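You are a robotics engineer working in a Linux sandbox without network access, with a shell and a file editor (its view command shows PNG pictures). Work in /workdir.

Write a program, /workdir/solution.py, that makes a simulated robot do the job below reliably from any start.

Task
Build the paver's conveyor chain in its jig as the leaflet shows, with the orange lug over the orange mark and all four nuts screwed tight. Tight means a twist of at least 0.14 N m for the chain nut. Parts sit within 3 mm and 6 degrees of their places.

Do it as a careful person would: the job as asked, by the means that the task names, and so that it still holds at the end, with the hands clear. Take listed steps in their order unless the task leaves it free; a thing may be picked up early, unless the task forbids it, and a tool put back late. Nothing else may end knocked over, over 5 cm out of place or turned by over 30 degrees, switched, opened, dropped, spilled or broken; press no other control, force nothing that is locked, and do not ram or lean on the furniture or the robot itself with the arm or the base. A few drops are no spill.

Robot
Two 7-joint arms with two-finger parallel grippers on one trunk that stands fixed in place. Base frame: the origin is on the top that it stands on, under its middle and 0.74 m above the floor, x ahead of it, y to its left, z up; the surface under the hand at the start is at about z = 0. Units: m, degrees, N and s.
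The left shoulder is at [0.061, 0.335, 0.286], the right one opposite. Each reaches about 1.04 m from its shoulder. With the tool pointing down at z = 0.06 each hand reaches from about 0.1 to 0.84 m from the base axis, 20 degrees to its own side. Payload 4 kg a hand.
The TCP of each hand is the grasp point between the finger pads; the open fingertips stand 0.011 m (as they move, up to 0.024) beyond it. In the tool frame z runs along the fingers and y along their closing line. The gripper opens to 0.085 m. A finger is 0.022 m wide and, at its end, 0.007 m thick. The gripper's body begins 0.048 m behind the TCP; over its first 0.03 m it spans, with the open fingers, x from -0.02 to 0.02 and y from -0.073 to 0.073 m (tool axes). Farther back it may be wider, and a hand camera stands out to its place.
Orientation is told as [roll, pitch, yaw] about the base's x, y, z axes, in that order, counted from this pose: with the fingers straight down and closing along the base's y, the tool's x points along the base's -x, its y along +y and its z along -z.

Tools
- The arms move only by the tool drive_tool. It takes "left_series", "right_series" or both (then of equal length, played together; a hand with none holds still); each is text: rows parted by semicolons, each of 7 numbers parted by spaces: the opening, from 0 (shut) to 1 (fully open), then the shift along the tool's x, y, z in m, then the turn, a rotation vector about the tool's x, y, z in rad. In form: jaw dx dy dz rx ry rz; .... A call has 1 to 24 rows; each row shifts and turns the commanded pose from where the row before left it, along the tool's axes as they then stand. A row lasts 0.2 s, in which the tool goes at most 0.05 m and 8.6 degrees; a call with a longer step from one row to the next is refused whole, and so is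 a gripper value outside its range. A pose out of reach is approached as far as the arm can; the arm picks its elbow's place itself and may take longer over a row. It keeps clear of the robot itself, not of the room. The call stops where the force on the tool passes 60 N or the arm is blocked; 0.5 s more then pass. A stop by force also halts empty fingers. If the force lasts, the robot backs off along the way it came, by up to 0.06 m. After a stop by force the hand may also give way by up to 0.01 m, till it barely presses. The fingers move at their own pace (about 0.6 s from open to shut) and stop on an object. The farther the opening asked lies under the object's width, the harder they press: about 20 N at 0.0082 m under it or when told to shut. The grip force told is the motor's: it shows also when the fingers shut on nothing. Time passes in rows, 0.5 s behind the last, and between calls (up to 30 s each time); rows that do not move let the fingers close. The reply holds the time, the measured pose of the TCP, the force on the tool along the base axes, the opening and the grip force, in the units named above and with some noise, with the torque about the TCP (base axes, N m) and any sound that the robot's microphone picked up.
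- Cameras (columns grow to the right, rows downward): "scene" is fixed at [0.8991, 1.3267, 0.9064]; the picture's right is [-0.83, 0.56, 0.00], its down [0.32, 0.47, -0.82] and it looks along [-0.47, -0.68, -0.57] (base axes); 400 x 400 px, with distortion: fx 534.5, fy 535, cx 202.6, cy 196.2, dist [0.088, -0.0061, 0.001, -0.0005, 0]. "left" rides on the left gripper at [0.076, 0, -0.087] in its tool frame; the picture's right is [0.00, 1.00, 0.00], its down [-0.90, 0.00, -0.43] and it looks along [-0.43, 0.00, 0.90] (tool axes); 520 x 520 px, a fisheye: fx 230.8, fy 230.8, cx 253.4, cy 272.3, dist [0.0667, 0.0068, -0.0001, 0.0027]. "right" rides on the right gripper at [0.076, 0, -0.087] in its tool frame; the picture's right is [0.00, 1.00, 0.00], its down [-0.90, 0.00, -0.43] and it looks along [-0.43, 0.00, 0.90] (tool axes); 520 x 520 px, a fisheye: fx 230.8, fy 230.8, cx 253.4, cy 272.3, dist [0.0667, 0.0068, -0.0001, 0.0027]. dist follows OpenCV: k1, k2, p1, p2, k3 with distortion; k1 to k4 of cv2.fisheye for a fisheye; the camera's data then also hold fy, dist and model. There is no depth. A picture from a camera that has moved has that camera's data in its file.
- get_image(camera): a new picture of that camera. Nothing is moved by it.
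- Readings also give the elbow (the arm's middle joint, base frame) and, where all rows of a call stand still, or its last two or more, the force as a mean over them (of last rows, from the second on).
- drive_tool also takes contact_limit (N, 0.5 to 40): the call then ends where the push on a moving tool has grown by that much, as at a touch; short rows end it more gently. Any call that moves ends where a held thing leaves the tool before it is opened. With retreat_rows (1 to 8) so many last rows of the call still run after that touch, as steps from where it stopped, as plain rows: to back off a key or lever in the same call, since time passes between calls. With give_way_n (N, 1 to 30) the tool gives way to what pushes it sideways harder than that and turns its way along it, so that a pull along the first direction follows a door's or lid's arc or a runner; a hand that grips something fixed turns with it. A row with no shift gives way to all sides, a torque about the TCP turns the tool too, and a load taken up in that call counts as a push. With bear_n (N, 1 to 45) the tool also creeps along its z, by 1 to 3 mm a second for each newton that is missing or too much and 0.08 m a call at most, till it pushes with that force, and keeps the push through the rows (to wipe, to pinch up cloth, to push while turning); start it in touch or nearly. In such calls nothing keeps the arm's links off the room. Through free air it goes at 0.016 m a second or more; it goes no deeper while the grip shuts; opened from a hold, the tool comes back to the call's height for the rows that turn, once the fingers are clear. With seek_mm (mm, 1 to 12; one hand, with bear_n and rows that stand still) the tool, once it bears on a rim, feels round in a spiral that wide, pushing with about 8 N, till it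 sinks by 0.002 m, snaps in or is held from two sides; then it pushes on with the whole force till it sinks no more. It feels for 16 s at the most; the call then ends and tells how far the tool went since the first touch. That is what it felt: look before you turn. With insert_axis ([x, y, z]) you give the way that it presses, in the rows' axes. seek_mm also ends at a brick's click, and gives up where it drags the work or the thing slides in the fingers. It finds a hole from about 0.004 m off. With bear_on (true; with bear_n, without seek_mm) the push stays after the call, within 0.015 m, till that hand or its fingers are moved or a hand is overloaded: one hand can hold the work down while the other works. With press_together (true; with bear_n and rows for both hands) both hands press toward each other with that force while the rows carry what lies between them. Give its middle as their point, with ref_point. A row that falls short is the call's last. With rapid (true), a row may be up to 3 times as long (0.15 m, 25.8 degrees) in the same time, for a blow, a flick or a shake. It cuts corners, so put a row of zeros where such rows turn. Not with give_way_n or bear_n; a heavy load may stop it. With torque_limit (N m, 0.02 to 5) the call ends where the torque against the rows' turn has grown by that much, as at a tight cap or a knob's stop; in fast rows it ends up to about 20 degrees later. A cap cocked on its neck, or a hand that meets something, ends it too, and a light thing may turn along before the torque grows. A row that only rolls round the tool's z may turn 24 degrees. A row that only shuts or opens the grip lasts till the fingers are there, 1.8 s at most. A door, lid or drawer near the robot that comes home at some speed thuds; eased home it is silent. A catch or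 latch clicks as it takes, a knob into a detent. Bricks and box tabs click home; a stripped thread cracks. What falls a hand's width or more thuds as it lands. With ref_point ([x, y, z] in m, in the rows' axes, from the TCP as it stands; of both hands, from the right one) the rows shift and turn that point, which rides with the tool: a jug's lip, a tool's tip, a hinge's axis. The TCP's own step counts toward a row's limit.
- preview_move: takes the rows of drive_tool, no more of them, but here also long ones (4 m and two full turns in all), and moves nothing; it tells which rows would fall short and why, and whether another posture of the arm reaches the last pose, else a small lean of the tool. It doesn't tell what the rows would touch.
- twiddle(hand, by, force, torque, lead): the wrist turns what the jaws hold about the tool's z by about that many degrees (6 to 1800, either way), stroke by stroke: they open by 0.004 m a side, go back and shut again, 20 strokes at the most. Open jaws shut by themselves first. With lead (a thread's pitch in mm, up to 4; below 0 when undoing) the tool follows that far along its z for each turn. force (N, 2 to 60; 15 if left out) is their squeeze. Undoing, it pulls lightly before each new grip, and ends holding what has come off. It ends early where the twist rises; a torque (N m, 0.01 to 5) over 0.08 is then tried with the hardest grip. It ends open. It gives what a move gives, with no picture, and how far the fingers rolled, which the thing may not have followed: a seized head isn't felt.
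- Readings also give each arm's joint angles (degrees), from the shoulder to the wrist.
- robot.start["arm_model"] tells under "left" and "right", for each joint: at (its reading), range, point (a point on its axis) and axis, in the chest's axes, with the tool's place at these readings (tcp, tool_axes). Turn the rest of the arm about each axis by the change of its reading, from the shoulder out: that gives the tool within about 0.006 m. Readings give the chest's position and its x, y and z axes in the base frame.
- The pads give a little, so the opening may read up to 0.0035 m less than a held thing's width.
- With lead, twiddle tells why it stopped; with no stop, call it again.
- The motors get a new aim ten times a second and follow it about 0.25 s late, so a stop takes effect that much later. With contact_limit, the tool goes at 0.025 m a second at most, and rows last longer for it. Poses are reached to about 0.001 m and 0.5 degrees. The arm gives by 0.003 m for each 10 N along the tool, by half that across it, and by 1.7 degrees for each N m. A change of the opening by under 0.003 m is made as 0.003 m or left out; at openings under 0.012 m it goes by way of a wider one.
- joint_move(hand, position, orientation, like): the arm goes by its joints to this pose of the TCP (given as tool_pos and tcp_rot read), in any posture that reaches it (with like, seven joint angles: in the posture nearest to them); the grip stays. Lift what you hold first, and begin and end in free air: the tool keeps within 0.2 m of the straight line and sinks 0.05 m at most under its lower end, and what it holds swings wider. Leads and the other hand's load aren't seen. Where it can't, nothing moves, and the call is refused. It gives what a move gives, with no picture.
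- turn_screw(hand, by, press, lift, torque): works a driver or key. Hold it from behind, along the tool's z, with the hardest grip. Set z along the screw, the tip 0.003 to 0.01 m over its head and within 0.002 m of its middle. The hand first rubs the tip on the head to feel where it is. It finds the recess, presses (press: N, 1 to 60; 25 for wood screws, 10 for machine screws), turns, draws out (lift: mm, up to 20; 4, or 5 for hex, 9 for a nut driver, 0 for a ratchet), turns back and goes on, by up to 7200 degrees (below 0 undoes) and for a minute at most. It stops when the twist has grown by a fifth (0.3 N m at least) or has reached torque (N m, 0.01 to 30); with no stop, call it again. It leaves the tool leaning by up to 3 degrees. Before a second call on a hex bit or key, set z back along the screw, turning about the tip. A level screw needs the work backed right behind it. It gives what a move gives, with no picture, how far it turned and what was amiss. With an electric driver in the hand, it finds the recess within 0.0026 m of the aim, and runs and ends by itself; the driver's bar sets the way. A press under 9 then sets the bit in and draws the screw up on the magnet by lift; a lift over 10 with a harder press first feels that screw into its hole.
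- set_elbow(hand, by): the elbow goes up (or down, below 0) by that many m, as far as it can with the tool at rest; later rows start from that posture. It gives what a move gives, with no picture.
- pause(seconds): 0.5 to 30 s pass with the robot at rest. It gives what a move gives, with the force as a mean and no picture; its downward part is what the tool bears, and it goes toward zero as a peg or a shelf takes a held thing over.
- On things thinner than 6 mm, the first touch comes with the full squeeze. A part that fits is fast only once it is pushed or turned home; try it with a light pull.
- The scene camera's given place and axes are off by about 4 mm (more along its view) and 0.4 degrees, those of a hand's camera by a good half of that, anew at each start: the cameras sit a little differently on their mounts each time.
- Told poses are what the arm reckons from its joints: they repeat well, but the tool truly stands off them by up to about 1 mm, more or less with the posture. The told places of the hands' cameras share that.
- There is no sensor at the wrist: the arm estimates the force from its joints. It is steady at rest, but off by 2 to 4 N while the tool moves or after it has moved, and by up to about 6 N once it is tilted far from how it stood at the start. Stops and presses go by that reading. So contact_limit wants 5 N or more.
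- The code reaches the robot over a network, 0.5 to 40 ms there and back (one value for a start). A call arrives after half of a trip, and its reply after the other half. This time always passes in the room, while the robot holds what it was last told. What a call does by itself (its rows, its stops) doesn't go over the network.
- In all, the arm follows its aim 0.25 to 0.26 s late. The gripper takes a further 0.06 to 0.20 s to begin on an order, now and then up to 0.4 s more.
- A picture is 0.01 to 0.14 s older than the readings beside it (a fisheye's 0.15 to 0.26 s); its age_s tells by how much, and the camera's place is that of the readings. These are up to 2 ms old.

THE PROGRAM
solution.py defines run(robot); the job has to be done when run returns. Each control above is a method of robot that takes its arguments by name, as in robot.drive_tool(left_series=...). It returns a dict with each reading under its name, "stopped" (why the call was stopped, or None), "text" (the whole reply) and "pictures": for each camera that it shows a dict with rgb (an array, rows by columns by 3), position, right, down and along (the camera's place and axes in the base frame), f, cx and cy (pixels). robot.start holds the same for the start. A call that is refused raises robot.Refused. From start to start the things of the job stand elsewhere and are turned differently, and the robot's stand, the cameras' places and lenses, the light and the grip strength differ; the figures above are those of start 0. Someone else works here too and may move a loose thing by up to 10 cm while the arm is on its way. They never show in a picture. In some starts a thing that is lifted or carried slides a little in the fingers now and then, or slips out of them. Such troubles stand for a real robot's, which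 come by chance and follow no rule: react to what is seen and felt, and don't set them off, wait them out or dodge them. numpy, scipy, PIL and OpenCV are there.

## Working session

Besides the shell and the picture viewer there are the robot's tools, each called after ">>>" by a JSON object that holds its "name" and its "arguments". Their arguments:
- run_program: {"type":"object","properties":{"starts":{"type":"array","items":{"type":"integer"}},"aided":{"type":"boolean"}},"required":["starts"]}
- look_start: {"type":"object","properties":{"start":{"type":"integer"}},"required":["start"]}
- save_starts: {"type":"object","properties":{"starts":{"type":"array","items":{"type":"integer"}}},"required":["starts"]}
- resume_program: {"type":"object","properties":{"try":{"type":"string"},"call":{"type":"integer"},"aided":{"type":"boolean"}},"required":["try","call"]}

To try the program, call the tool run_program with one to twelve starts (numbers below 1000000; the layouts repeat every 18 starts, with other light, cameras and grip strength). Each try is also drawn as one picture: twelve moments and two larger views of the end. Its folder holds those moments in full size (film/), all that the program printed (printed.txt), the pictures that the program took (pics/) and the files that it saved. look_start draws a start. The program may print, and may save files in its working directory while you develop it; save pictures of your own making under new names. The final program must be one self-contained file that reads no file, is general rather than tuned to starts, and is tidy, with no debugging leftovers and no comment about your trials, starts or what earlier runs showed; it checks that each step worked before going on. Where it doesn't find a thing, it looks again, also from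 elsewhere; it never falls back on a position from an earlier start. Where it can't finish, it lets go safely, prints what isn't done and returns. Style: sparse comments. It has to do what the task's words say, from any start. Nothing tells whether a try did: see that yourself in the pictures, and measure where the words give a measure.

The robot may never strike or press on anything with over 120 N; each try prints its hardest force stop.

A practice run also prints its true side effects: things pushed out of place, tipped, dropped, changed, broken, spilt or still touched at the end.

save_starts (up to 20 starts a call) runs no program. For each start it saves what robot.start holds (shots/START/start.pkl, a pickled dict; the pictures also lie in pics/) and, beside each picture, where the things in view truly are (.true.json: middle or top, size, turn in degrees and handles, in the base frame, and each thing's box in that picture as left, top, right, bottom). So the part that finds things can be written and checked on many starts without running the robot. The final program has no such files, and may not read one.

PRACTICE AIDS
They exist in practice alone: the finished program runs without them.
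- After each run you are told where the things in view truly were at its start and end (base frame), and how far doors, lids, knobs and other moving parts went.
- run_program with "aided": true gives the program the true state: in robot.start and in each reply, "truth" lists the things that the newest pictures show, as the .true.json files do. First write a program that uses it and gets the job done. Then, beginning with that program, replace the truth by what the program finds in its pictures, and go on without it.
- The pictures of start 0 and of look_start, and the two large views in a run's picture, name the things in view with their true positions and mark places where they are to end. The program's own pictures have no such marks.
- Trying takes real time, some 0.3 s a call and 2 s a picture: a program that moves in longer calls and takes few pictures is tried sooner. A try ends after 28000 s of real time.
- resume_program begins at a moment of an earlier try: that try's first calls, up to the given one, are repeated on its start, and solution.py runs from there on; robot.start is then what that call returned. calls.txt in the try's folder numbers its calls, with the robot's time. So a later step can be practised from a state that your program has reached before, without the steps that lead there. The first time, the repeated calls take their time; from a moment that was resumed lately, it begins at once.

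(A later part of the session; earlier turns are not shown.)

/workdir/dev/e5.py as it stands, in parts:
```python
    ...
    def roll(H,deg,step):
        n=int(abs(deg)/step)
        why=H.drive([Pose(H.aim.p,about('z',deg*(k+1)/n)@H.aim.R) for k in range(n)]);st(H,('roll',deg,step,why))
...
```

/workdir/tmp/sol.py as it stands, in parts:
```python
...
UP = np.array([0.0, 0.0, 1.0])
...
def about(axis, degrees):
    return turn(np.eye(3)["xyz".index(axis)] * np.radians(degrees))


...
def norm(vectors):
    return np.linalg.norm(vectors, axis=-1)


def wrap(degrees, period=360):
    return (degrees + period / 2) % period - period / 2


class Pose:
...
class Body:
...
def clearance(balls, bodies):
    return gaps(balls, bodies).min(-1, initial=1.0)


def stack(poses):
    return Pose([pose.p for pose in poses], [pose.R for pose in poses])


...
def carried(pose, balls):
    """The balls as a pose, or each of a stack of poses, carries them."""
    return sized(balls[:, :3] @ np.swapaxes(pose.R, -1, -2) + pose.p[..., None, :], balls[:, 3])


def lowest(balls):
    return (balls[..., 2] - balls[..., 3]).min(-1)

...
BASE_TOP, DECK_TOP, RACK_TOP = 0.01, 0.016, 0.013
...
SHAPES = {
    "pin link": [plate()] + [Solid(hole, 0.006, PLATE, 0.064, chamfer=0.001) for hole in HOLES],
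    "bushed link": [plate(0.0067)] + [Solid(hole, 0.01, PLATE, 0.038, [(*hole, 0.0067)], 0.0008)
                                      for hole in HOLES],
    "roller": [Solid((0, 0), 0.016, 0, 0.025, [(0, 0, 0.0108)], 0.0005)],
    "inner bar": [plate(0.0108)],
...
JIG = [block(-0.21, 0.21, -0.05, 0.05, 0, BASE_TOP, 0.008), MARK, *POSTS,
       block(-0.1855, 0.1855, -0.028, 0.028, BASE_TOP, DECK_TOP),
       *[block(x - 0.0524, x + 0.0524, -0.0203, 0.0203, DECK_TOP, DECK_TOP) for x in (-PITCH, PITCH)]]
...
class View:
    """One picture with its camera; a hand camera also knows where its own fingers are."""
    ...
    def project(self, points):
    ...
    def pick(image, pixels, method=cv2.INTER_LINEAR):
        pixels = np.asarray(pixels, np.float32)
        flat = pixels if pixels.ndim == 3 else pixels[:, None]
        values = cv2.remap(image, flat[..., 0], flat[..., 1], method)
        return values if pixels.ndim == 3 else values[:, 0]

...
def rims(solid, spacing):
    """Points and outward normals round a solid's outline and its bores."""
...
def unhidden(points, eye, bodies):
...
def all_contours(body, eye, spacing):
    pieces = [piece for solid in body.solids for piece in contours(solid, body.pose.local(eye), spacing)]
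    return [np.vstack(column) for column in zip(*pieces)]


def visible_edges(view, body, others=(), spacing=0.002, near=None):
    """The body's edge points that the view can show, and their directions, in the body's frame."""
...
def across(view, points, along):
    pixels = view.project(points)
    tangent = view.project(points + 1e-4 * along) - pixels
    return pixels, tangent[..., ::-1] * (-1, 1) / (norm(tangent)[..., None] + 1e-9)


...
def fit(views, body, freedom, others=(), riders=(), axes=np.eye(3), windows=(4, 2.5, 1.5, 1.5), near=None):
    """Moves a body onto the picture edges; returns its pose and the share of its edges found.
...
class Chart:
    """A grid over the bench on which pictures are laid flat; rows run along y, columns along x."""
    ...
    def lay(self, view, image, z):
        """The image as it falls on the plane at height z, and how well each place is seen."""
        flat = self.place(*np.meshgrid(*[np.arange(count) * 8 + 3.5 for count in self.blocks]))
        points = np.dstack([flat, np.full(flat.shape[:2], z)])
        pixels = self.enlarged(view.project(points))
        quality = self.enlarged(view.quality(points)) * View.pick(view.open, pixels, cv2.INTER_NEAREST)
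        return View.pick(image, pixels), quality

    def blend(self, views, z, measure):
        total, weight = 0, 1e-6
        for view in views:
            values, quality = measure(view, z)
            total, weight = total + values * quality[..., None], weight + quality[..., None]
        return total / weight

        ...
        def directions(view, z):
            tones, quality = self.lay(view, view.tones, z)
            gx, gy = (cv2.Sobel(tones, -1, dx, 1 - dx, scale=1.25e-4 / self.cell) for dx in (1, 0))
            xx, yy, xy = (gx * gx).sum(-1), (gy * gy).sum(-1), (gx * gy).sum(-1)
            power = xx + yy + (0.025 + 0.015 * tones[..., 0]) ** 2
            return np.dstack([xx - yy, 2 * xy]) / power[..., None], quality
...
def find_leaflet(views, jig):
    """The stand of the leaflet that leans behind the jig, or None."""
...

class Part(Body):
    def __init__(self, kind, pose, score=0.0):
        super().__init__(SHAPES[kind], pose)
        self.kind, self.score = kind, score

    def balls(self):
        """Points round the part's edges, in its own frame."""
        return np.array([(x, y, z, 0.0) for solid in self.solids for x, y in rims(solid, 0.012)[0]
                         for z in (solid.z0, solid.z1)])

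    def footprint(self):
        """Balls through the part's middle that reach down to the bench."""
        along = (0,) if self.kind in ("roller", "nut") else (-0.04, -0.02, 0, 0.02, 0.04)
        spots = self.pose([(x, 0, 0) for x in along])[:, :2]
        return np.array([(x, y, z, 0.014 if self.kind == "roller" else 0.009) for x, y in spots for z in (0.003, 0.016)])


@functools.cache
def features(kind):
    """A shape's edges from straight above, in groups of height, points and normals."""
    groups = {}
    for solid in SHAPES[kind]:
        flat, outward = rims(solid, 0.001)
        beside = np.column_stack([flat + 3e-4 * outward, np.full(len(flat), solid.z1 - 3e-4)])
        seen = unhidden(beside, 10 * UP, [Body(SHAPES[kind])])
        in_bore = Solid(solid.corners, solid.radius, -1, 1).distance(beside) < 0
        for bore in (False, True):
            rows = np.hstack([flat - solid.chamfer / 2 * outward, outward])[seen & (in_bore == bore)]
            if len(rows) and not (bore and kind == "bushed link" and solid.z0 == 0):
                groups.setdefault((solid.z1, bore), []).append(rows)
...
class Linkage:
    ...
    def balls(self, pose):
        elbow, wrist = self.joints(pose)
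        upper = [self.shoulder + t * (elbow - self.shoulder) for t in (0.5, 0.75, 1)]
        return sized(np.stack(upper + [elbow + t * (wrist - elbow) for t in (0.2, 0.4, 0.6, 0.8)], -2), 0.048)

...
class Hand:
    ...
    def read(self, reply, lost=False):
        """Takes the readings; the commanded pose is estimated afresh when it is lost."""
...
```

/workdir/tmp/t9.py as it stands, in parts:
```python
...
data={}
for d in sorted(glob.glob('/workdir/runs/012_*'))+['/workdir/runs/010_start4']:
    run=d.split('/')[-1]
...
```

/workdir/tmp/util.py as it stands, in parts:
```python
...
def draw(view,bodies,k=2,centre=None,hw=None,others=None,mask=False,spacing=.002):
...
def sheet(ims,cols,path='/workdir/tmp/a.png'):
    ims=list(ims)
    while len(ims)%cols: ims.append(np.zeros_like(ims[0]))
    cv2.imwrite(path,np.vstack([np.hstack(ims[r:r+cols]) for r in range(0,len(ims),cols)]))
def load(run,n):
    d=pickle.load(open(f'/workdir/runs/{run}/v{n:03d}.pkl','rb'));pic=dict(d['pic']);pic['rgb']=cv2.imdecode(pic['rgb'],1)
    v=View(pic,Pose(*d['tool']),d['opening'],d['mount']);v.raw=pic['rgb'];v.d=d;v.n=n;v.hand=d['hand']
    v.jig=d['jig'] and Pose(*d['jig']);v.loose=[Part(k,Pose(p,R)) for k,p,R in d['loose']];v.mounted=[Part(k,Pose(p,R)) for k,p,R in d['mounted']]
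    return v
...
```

View /workdir/tmp/a.png

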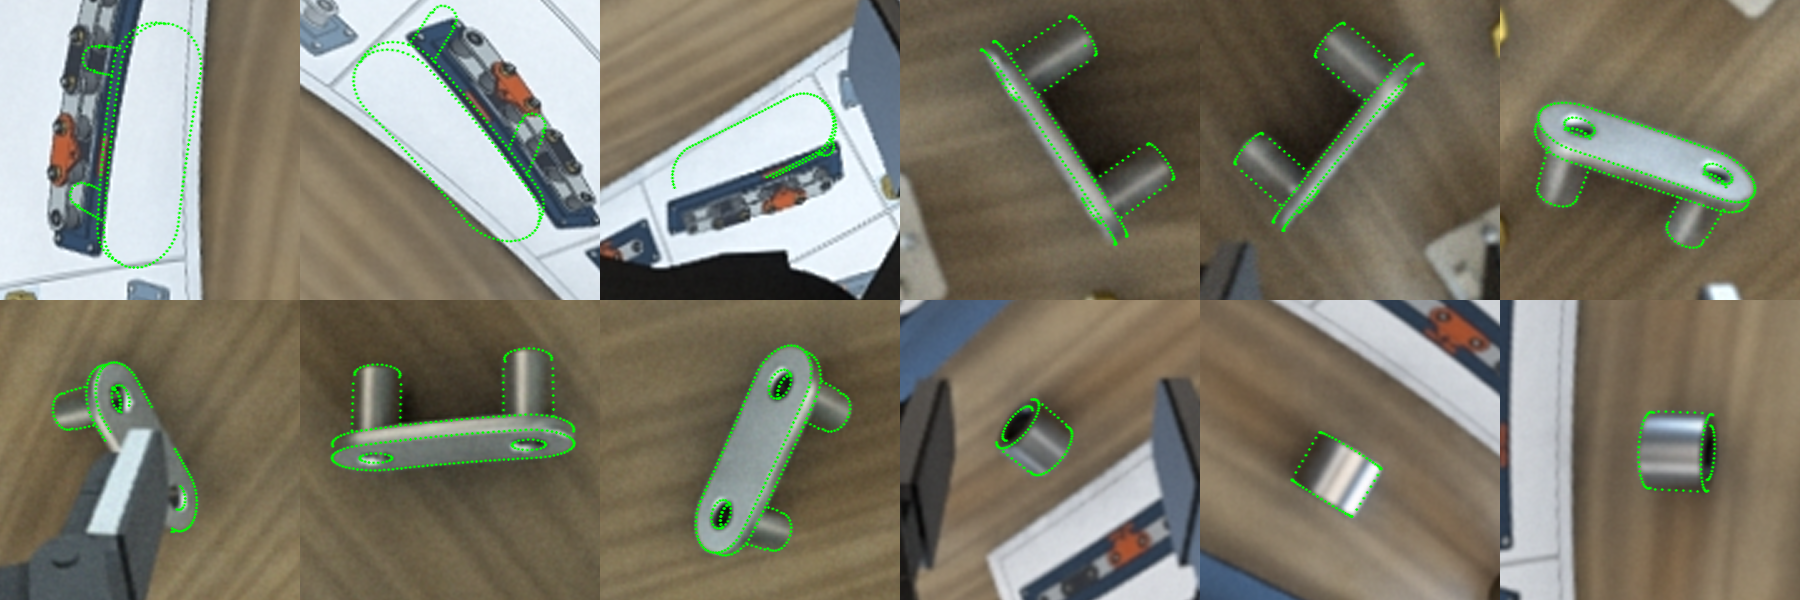

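View /workdir/tmp/b.png

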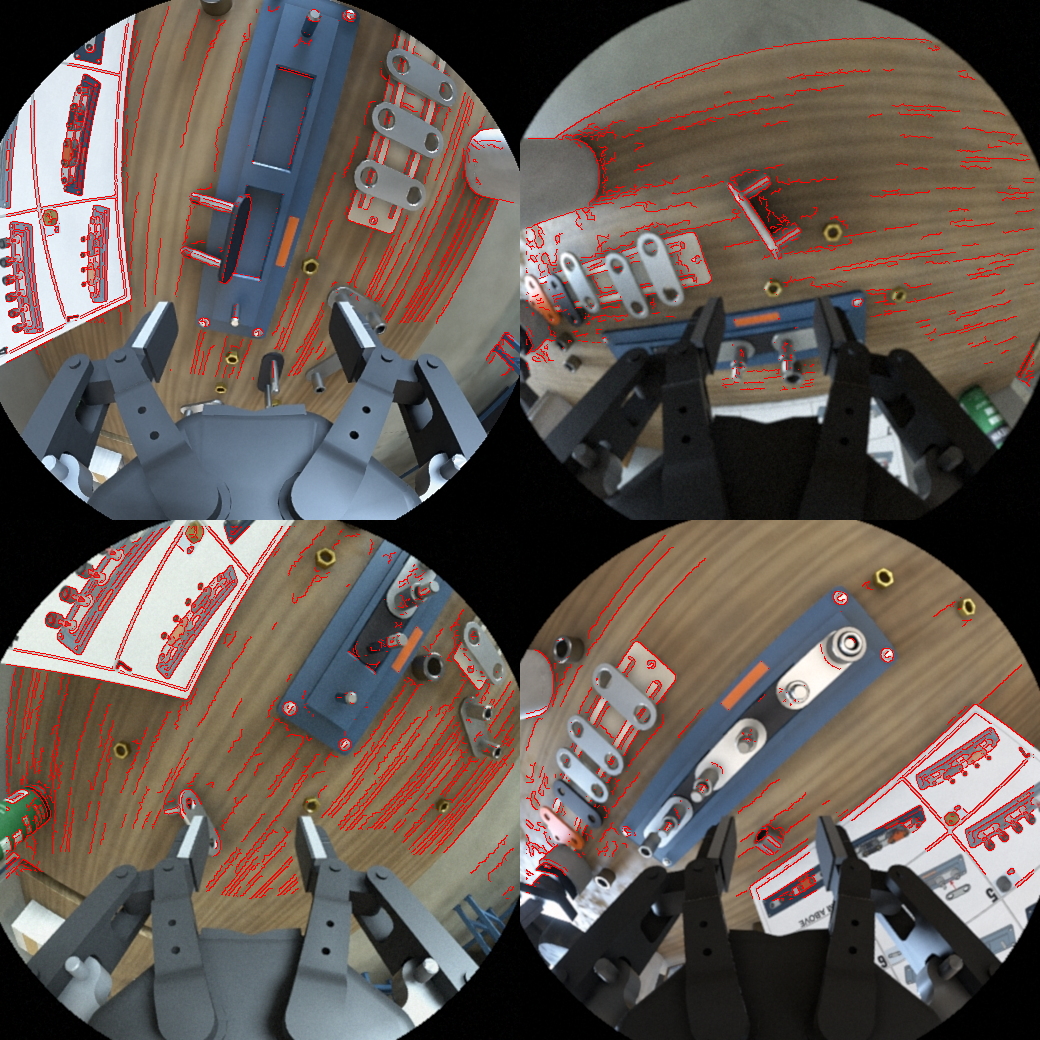

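```bash
cd /workdir && cat > src/27_stray.py <<'P'


# ---------------------------------------------------------------- finding a fallen part

RESTS = {"pin link": (0, 101.5), "bushed link": (0, 104, 104, 180), "roller": (0, 90), "nut": (0, 90)}
SIGHTS = np.array([about("z", 137.508 * k) @ about("y", np.degrees(np.arccos(1 - (k + 0.5) / 80))) @ UP
                   for k in range(160)])
BINS = 8


@functools.cache
def templates(kind):
    """For each direction of sight, edge points (about the shape's middle) with their directions."""
    body, found = Body(SHAPES[kind]), []
    for eye in middle(kind) + 0.25 * SIGHTS:
        points, along, outside = all_contours(body, eye, 0.002)
        edges = np.hstack([points - middle(kind), along])[unhidden(outside, eye, [body])]
        found.append(edges[np.linspace(0, len(edges) - 1, 48).astype(int)])
    return np.array(found)


def direction_bins(normals):
    return np.round(np.arctan2(normals[..., 1], normals[..., 0]) * BINS / np.pi).astype(int) % BINS


def unprinted(view, leaflet):
    """The open part of the picture without the leaflet's page."""
    mask = view.open.copy()
    if leaflet is not None:
        corners = np.array([(-0.22, 0, 0), (0.22, 0, 0), (0.22, 0, 0.3), (-0.22, 0, 0.3)])
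        outline = np.linspace(corners, np.roll(corners, -1, 0), 20, axis=1).reshape(-1, 3)
        cv2.fillPoly(mask, [view.project(leaflet.pose(outline)).astype(np.int32)], 0)
    return mask > 0


def strange_edges(view, mask, known):
    """For each direction, the distance (px) to an edge that is neither grain nor part of a known body."""
    tones = cv2.GaussianBlur(view.tones, (3, 3), 0.6)
    hue = tones[..., 1:] / (tones[..., :1] + 0.1)
    foreign = (norm(hue - np.median(hue[mask], 0)) > 0.12) | (abs(tones[..., 0] - 1.1) > 0.65)
    gain = 200 / (0.5 + tones[..., :1] / 2)
    gx, gy = ((cv2.Sobel(tones, -1, dx, 1 - dx) * gain).astype(np.int16) for dx in (1, 0))
    edges = (cv2.Canny(gx, gy, 50, 100, L2gradient=True) > 0) & mask & grown(foreign)
    gx, gy = gx.astype(float), gy.astype(float)
    angle = np.arctan2(2 * (gx * gy).sum(-1), (gx * gx - gy * gy).sum(-1)) / 2 * BINS / np.pi
    facing = [abs(wrap(angle - k, BINS)) for k in range(BINS)]
    explained = np.zeros((BINS, *edges.shape), bool)
    for body in known:
        points, along = visible_edges(view, body, [other for other in known if other is not body])
        pixels, normals = across(view, body.pose(points), along @ body.pose.R.T)
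        explained[(direction_bins(normals), *np.round(pixels).astype(int).T[::-1])] = True
    for k in range(BINS):
        edges &= ~(grown(explained[k]) & (facing[k] < 1.5))
    return np.array([cv2.distanceTransform(np.uint8(~edges | (off > 1)), cv2.DIST_L2, 3) for off in facing])


def grown(mask):
    return cv2.dilate(np.uint8(mask), np.ones((5, 5), np.uint8)) > 0


class StraySearch:
    """Looks for a part in any attitude by climbing from random guesses to the unexplained edges."""

    def __init__(self, views, known, leaflet):
        self.views, self.known = views, known
        self.masks = [unprinted(view, leaflet) for view in views]
        self.distances = [strange_edges(view, mask, known) for view, mask in zip(views, self.masks)]
        self.chance = np.random.default_rng(0)

    def scores(self, kind, poses, tolerance):
        """How well the edges match for each of a stack of poses of the part's middle."""
        total, count = 0, 0.7
        for view, mask, distance in zip(self.views, self.masks, self.distances):
            sight = ((view.camera.p - poses.p)[:, None] @ poses.R)[:, 0]
            edges = templates(kind)[(sight @ SIGHTS.T).argmax(1)][:, ::2 if tolerance > 4 else 1]
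            points, along = (half @ poses.R.transpose(0, 2, 1) for half in np.split(edges, 2, -1))
            pixels, normals = across(view, points + poses.p[:, None], along)
            column, row = np.moveaxis(np.round(pixels).astype(int).clip(0, view.size - 1), -1, 0)
            match = np.maximum(1 - (distance[direction_bins(normals), row, column] / tolerance) ** 2, 0)
            total, count = total + (mask[row, column] * match).mean(1), count + mask[row, column].mean(1)
        return total / count

    def guesses(self, kind, centre, radius, count, tumbled):
        """Poses of the part's middle, mostly where all views show edges of many directions."""
        spots = self.chance.uniform((-radius, -radius, 0.005), (radius, radius, 0.03 + 0.05 * tumbled), (300, 300, 3))
        spots[..., :2] += centre[:2]
        variety = [View.pick(np.where(mask, np.exp(-distance / 12).mean(0), np.float32(0.2)), view.project(spots))
                   for view, mask, distance in zip(self.views, self.masks, self.distances)]
        weight = np.prod(np.maximum(variety, 0.02), 0, float).ravel() ** (4 / len(variety))
        spots = self.chance.choice(spots.reshape(-1, 3), count, p=weight / weight.sum())
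        if tumbled:
            return Pose(spots, Rotation.random(count, self.chance).as_matrix())
        angles = self.chance.choice(RESTS.get(kind, [0]), count), self.chance.uniform(0, 360, count)
        R = Rotation.from_euler("xz", np.transpose(angles), degrees=True).as_matrix()
        depth = (R[:, 2] @ (rim_balls(kind)[:, :3] - middle(kind)).T).min(1)
        spots[:, 2] = self.chance.choice((0, 0, RACK_TOP), count) - depth
        return Pose(spots, R)

    def climb(self, kind, poses):
        size = np.ptp(rim_balls(kind)[:, 0]) / 3 + 0.005
        for keep, tolerance in ((800, 8), (500, 7), (300, 6), (200, 5), (120, 4), (80, 3), (50, 3), (30, 2.5)):
            best = np.argsort(-self.scores(kind, poses, tolerance))[:keep]
            poses = Pose(poses.p[best], poses.R[best])
            for _ in range(3):
                steps = self.chance.normal(0, 4e-4 * tolerance, (12, keep, 6)) * np.linspace(0, 1, 12)[:, None, None]
                turns = Rotation.from_rotvec(steps[..., 3:].reshape(-1, 3) / size).as_matrix()
                p, R = poses.p + steps[..., :3], turns.reshape(12, keep, 3, 3) @ poses.R
                scores = self.scores(kind, Pose(p.reshape(-1, 3), R.reshape(-1, 3, 3)), tolerance)
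                best = scores.reshape(12, keep).argmax(0), np.arange(keep)
                poses = Pose(p[best], R[best])
        return [Pose(p, R) @ Pose(-middle(kind)) for p, R in zip(poses.p, poses.R)]

    def verified(self, kind, pose):
        """The part as fitted from this pose; its score is 0 if it could not lie there."""
        pose, support = fit(self.views, Part(kind, pose), (0.005, 0.005, 0.005, 0.1, 0.1, 0.1), self.known)
        part, rim = Part(kind, pose), carried(pose, rim_balls(kind))
        seen = sum(len(visible_edges(view, part, self.known)[0]) > 24 for view in self.views)
        fresh = self.scores(kind, stack([pose @ Pose(middle(kind))]), 2.5)[0]
        part.dbg = (support, fresh, min(lowest(rim), clearance(rim, self.known)))
        if seen > 1 and -0.004 < min(lowest(rim), clearance(rim, self.known)) < 0.004 + RACK_TOP:
            part.score = support + 0.5 * fresh
        return part

    def find(self, kind, centre, radius):
        found = []
        for tumbled, count in ((False, 20000), (True, 60000)):
            poses = self.climb(kind, self.guesses(kind, centre, radius, count, tumbled))
            found += [self.verified(kind, pose) for pose in poses[:8]]
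            best = max(found, key=lambda part: part.score)
            if best.score > 0.9:
                break
        return best if best.score > 0.7 else None
P
python - <<'P'
s=open('/workdir/src/25_find.py').read()
old=s[s.index("    def balls(self):"):s.index("    def footprint")]
s=s.replace(old,'')
s=s.replace('''class Part(Body):''','''@functools.cache
def rim_balls(kind):
    """Points round a shape's edges."""
    return np.array([(x, y, z, 0.0) for solid in SHAPES[kind] for x, y in rims(solid, 0.006)[0]
                     for z in (solid.z0, solid.z1)])


def middle(kind):
    return (rim_balls(kind).min(0) + rim_balls(kind).max(0))[:3] / 2


class Part(Body):''')
open('/workdir/src/25_find.py','w').write(s)
P
cat src/10_geom.py src/15_parts.py src/20_vision.py src/25_find.py src/27_stray.py src/30_arm.py > tmp/sol.py
cat > tmp/s1.py <<'P'
from util import *
import sol
CASES=[('010_start1',[23,24,25],'pin link',(.4,.26)),('012_start21',[34,35,36],'bushed link',(.29,.38)),('012_start25',[29,30,31],'bushed link',(.57,.37)),('012_start26',[42,43,44],'roller',(.4,.21))]
ims=[];em=[]
for run,ns,kind,c in CASES:
    V=[load(run,n) for n in ns];v=V[-1];known=[Body(JIG,v.jig)]+v.loose+v.mounted
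    leaf=find_leaflet([load(run,n) for n in (8,9,10,11)],v.jig)
    t=time.time();templates(kind);t1=time.time();S=StraySearch(V,known,leaf);t2=time.time()
    for tum,cnt in((False,20000),(True,60000)):
        t3=time.time();P=S.climb(kind,S.guesses(kind,np.array(c),.18,cnt,tum));t4=time.time()
        F=[S.verified(kind,p) for p in P[:8]]
        print(run,tum,'t %.1f %.1f %.1f %.1f'%(t1-t,t2-t1,t4-t3,time.time()-t4))
        for f in F[:4]:print('    ',f.pose.p*1e3,round(f.pose.tilt),round(f.score,2),np.array(getattr(f,'dbg',0)))
        if not tum: b=max(F,key=lambda f:f.score)
    ims+=[draw(v,[b],2.5,b.pose.p,60) for v in V]
    e=S.distances[0].min(0)==0;im=V[0].raw[...,::-1].copy();im[e]=(0,0,255);em.append(im)
sheet(ims,6);sheet(em,2,'/workdir/tmp/b.png')
P
cd tmp && python s1.py
```

```text
010_start1 False t 0.4 0.5 1.4 0.4
     [410.54 252.89  27.31] 110 1.13 [ 0.83  0.61 -0.  ]
     [410.53 252.88  27.29] 110 1.14 [ 0.84  0.61 -0.  ]
     [410.56 252.89  27.29] 110 1.14 [ 0.84  0.61 -0.  ]
     [410.52 252.88  27.28] 110 1.14 [ 0.84  0.61 -0.  ]
010_start1 True t 0.4 0.5 2.2 0.4
     [410.53 252.87  27.29] 110 1.14 [ 0.83  0.61 -0.  ]
     [402.6  244.85  29.82] 107 0.0 [ 0.46  0.34 -0.01]
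     [509.75 133.76  31.04] 138 0.0 [ 0.42  0.17 -0.04]
     [412.8  258.92  33.38] 96 0.0 [ 0.33  0.36 -0.  ]
012_start21 False t 0.6 0.5 1.4 0.6
     [295.47 398.02  20.13] 104 0.75 [ 0.51  0.47 -0.  ]
     [295.18 398.    18.07] 103 0.73 [ 0.49  0.48 -0.  ]
     [295.15 398.99  19.53] 106 0.82 [ 0.58  0.47 -0.  ]
     [295.24 398.06  16.04] 100 0.78 [ 0.53  0.49 -0.  ]
012_start21 True t 0.6 0.5 2.1 0.6
     [295.19 398.73  19.83] 105 0.75 [ 0.51  0.48 -0.  ]
     [295.21 398.57  15.65] 100 0.74 [ 0.48  0.5  -0.  ]
     [295.17 399.04  19.36] 106 0.82 [ 0.58  0.47 -0.  ]
     [295.18 398.2   16.66] 101 0.77 [ 0.53  0.47 -0.  ]
012_start25 False t 0.0 0.4 1.4 0.3
     [653.99 437.48  17.7 ] 105 0.98 [ 0.7   0.56 -0.  ]
     [653.99 437.48  17.69] 105 0.98 [ 0.7   0.56 -0.  ]
     [653.98 437.5   17.69] 105 0.98 [ 0.7   0.56 -0.  ]
     [653.99 437.52  17.65] 105 0.98 [ 0.7   0.56 -0.  ]
012_start25 True t 0.0 0.4 2.1 0.3
     [653.99 437.48  17.67] 105 0.99 [ 0.7   0.56 -0.  ]
     [654.   437.51  17.65] 105 0.98 [ 0.7   0.56 -0.  ]
     [653.99 437.5   17.66] 105 0.98 [ 0.7   0.56 -0.  ]
     [653.97 437.44  17.75] 105 0.98 [ 0.7   0.56 -0.  ]
012_start26 False t 0.1 0.6 1.3 0.2
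     [385.35 108.68  14.26] 89 1.06 [ 0.76  0.59 -0.  ]
     [385.37 108.73  14.31] 89 1.06 [ 0.76  0.59 -0.  ]
     [385.34 108.73  14.29] 89 1.05 [ 0.76  0.58 -0.  ]
     [385.39 108.78  14.34] 89 1.05 [ 0.76  0.58 -0.  ]
012_start26 True t 0.1 0.6 2.1 0.2
     [385.36 108.75  14.32] 89 1.05 [ 0.76  0.58 -0.  ]
     [385.4  108.7   14.11] 89 1.06 [ 0.76  0.59 -0.  ]
     [385.35 108.73  14.21] 89 1.05 [ 0.76  0.58 -0.  ]
     [385.39 108.74  14.1 ] 89 1.07 [ 0.78  0.58 -0.  ]
```

View /workdir/tmp/b.png

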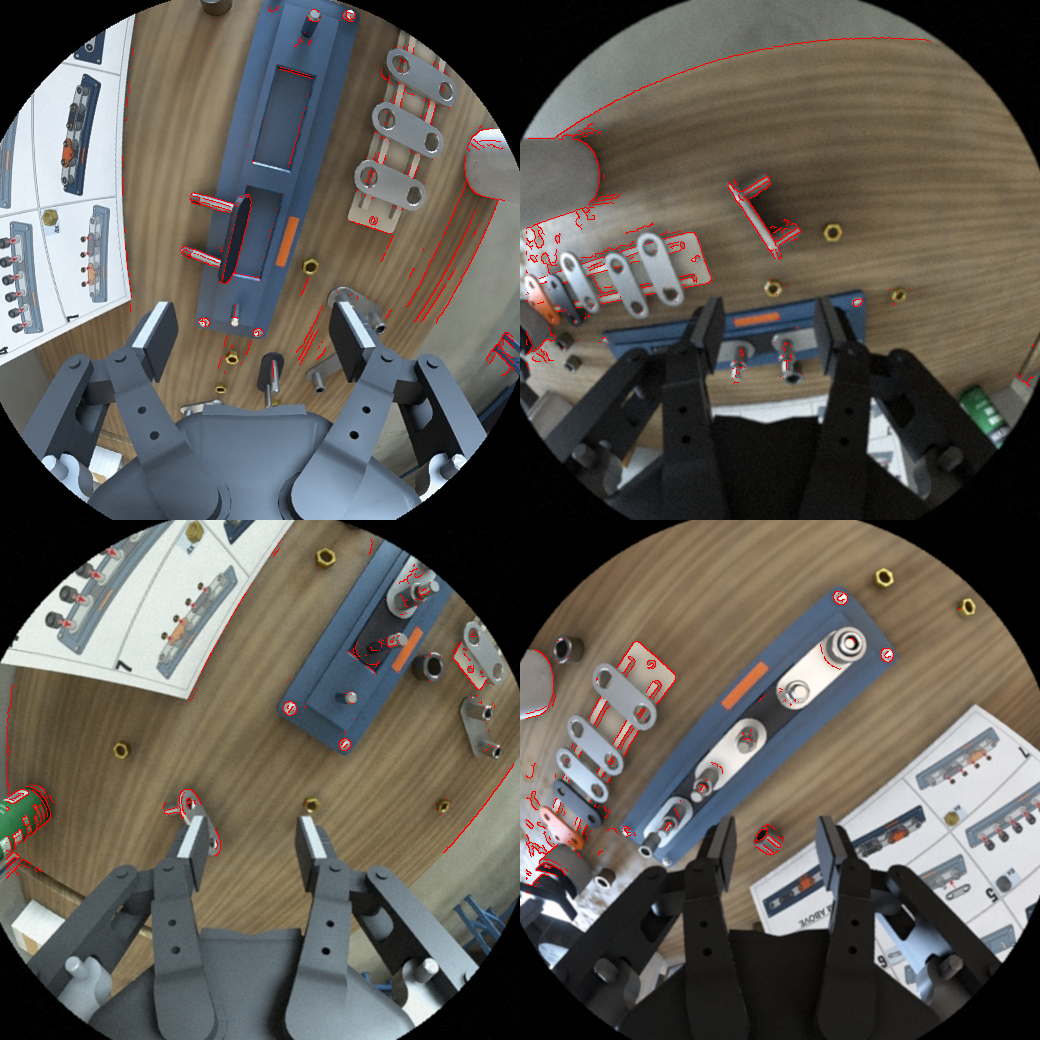

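```bash
cd /workdir && python - <<'P'
import json,glob,collections
names=collections.defaultdict(list)
for f in sorted(glob.glob('shots/*/pics/*.true.json')):
    d=json.load(open(f));T=d if isinstance(d,list) else d.get('things',d)
    for t in T: names[t['name']].append((f.split('/')[1],t.get('centre') or t.get('middle') or t.get('top')))
for k,v in names.items(): print(k,len(v),v[:2])
P
cat > tmp/t10.py <<'P'
from util import *
import glob
ims=[]
for d in sorted(glob.glob('/workdir/runs/012_*'))[:9]:
    run=d.split('/')[-1];V=[load(run,n) for n in range(8,19)]
    ch=Chart((-.25,-.45),(1.05,.95),.0025)
    im=ch.blend(V,0,lambda v,z:(lambda a,q:(a,q**3))(*ch.lay(v,v.raw.astype(np.float32),z)))
    im=np.ascontiguousarray(im[::-1,:,::-1].clip(0,255).astype(np.uint8));cv2.putText(im,run,(5,20),0,.6,(0,255,255),2);ims.append(im)
sheet(ims,3)
P
cd tmp && python t10.py
```

```text
pin link 108 [('0', [0.56, 0.402, 0.032]), ('0', [0.615, 0.535, 0.032])]
bushed link 162 [('0', [0.369, 0.089, 0.019]), ('0', [0.27, 0.552, 0.019])]
inner side bar 162 [('0', [0.251, 0.291, 0.016]), ('0', [0.184, 0.241, 0.016])]
chain roller 324 [('0', [0.001, 0.213, 0.013]), ('0', [0.129, 0.001, 0.013])]
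outer side bar 54 [('0', [0.091, 0.148, 0.016]), ('0', [0.091, 0.148, 0.016])]
slat lug bar 54 [('0', [0.037, 0.093, 0.016]), ('0', [0.037, 0.093, 0.016])]
```

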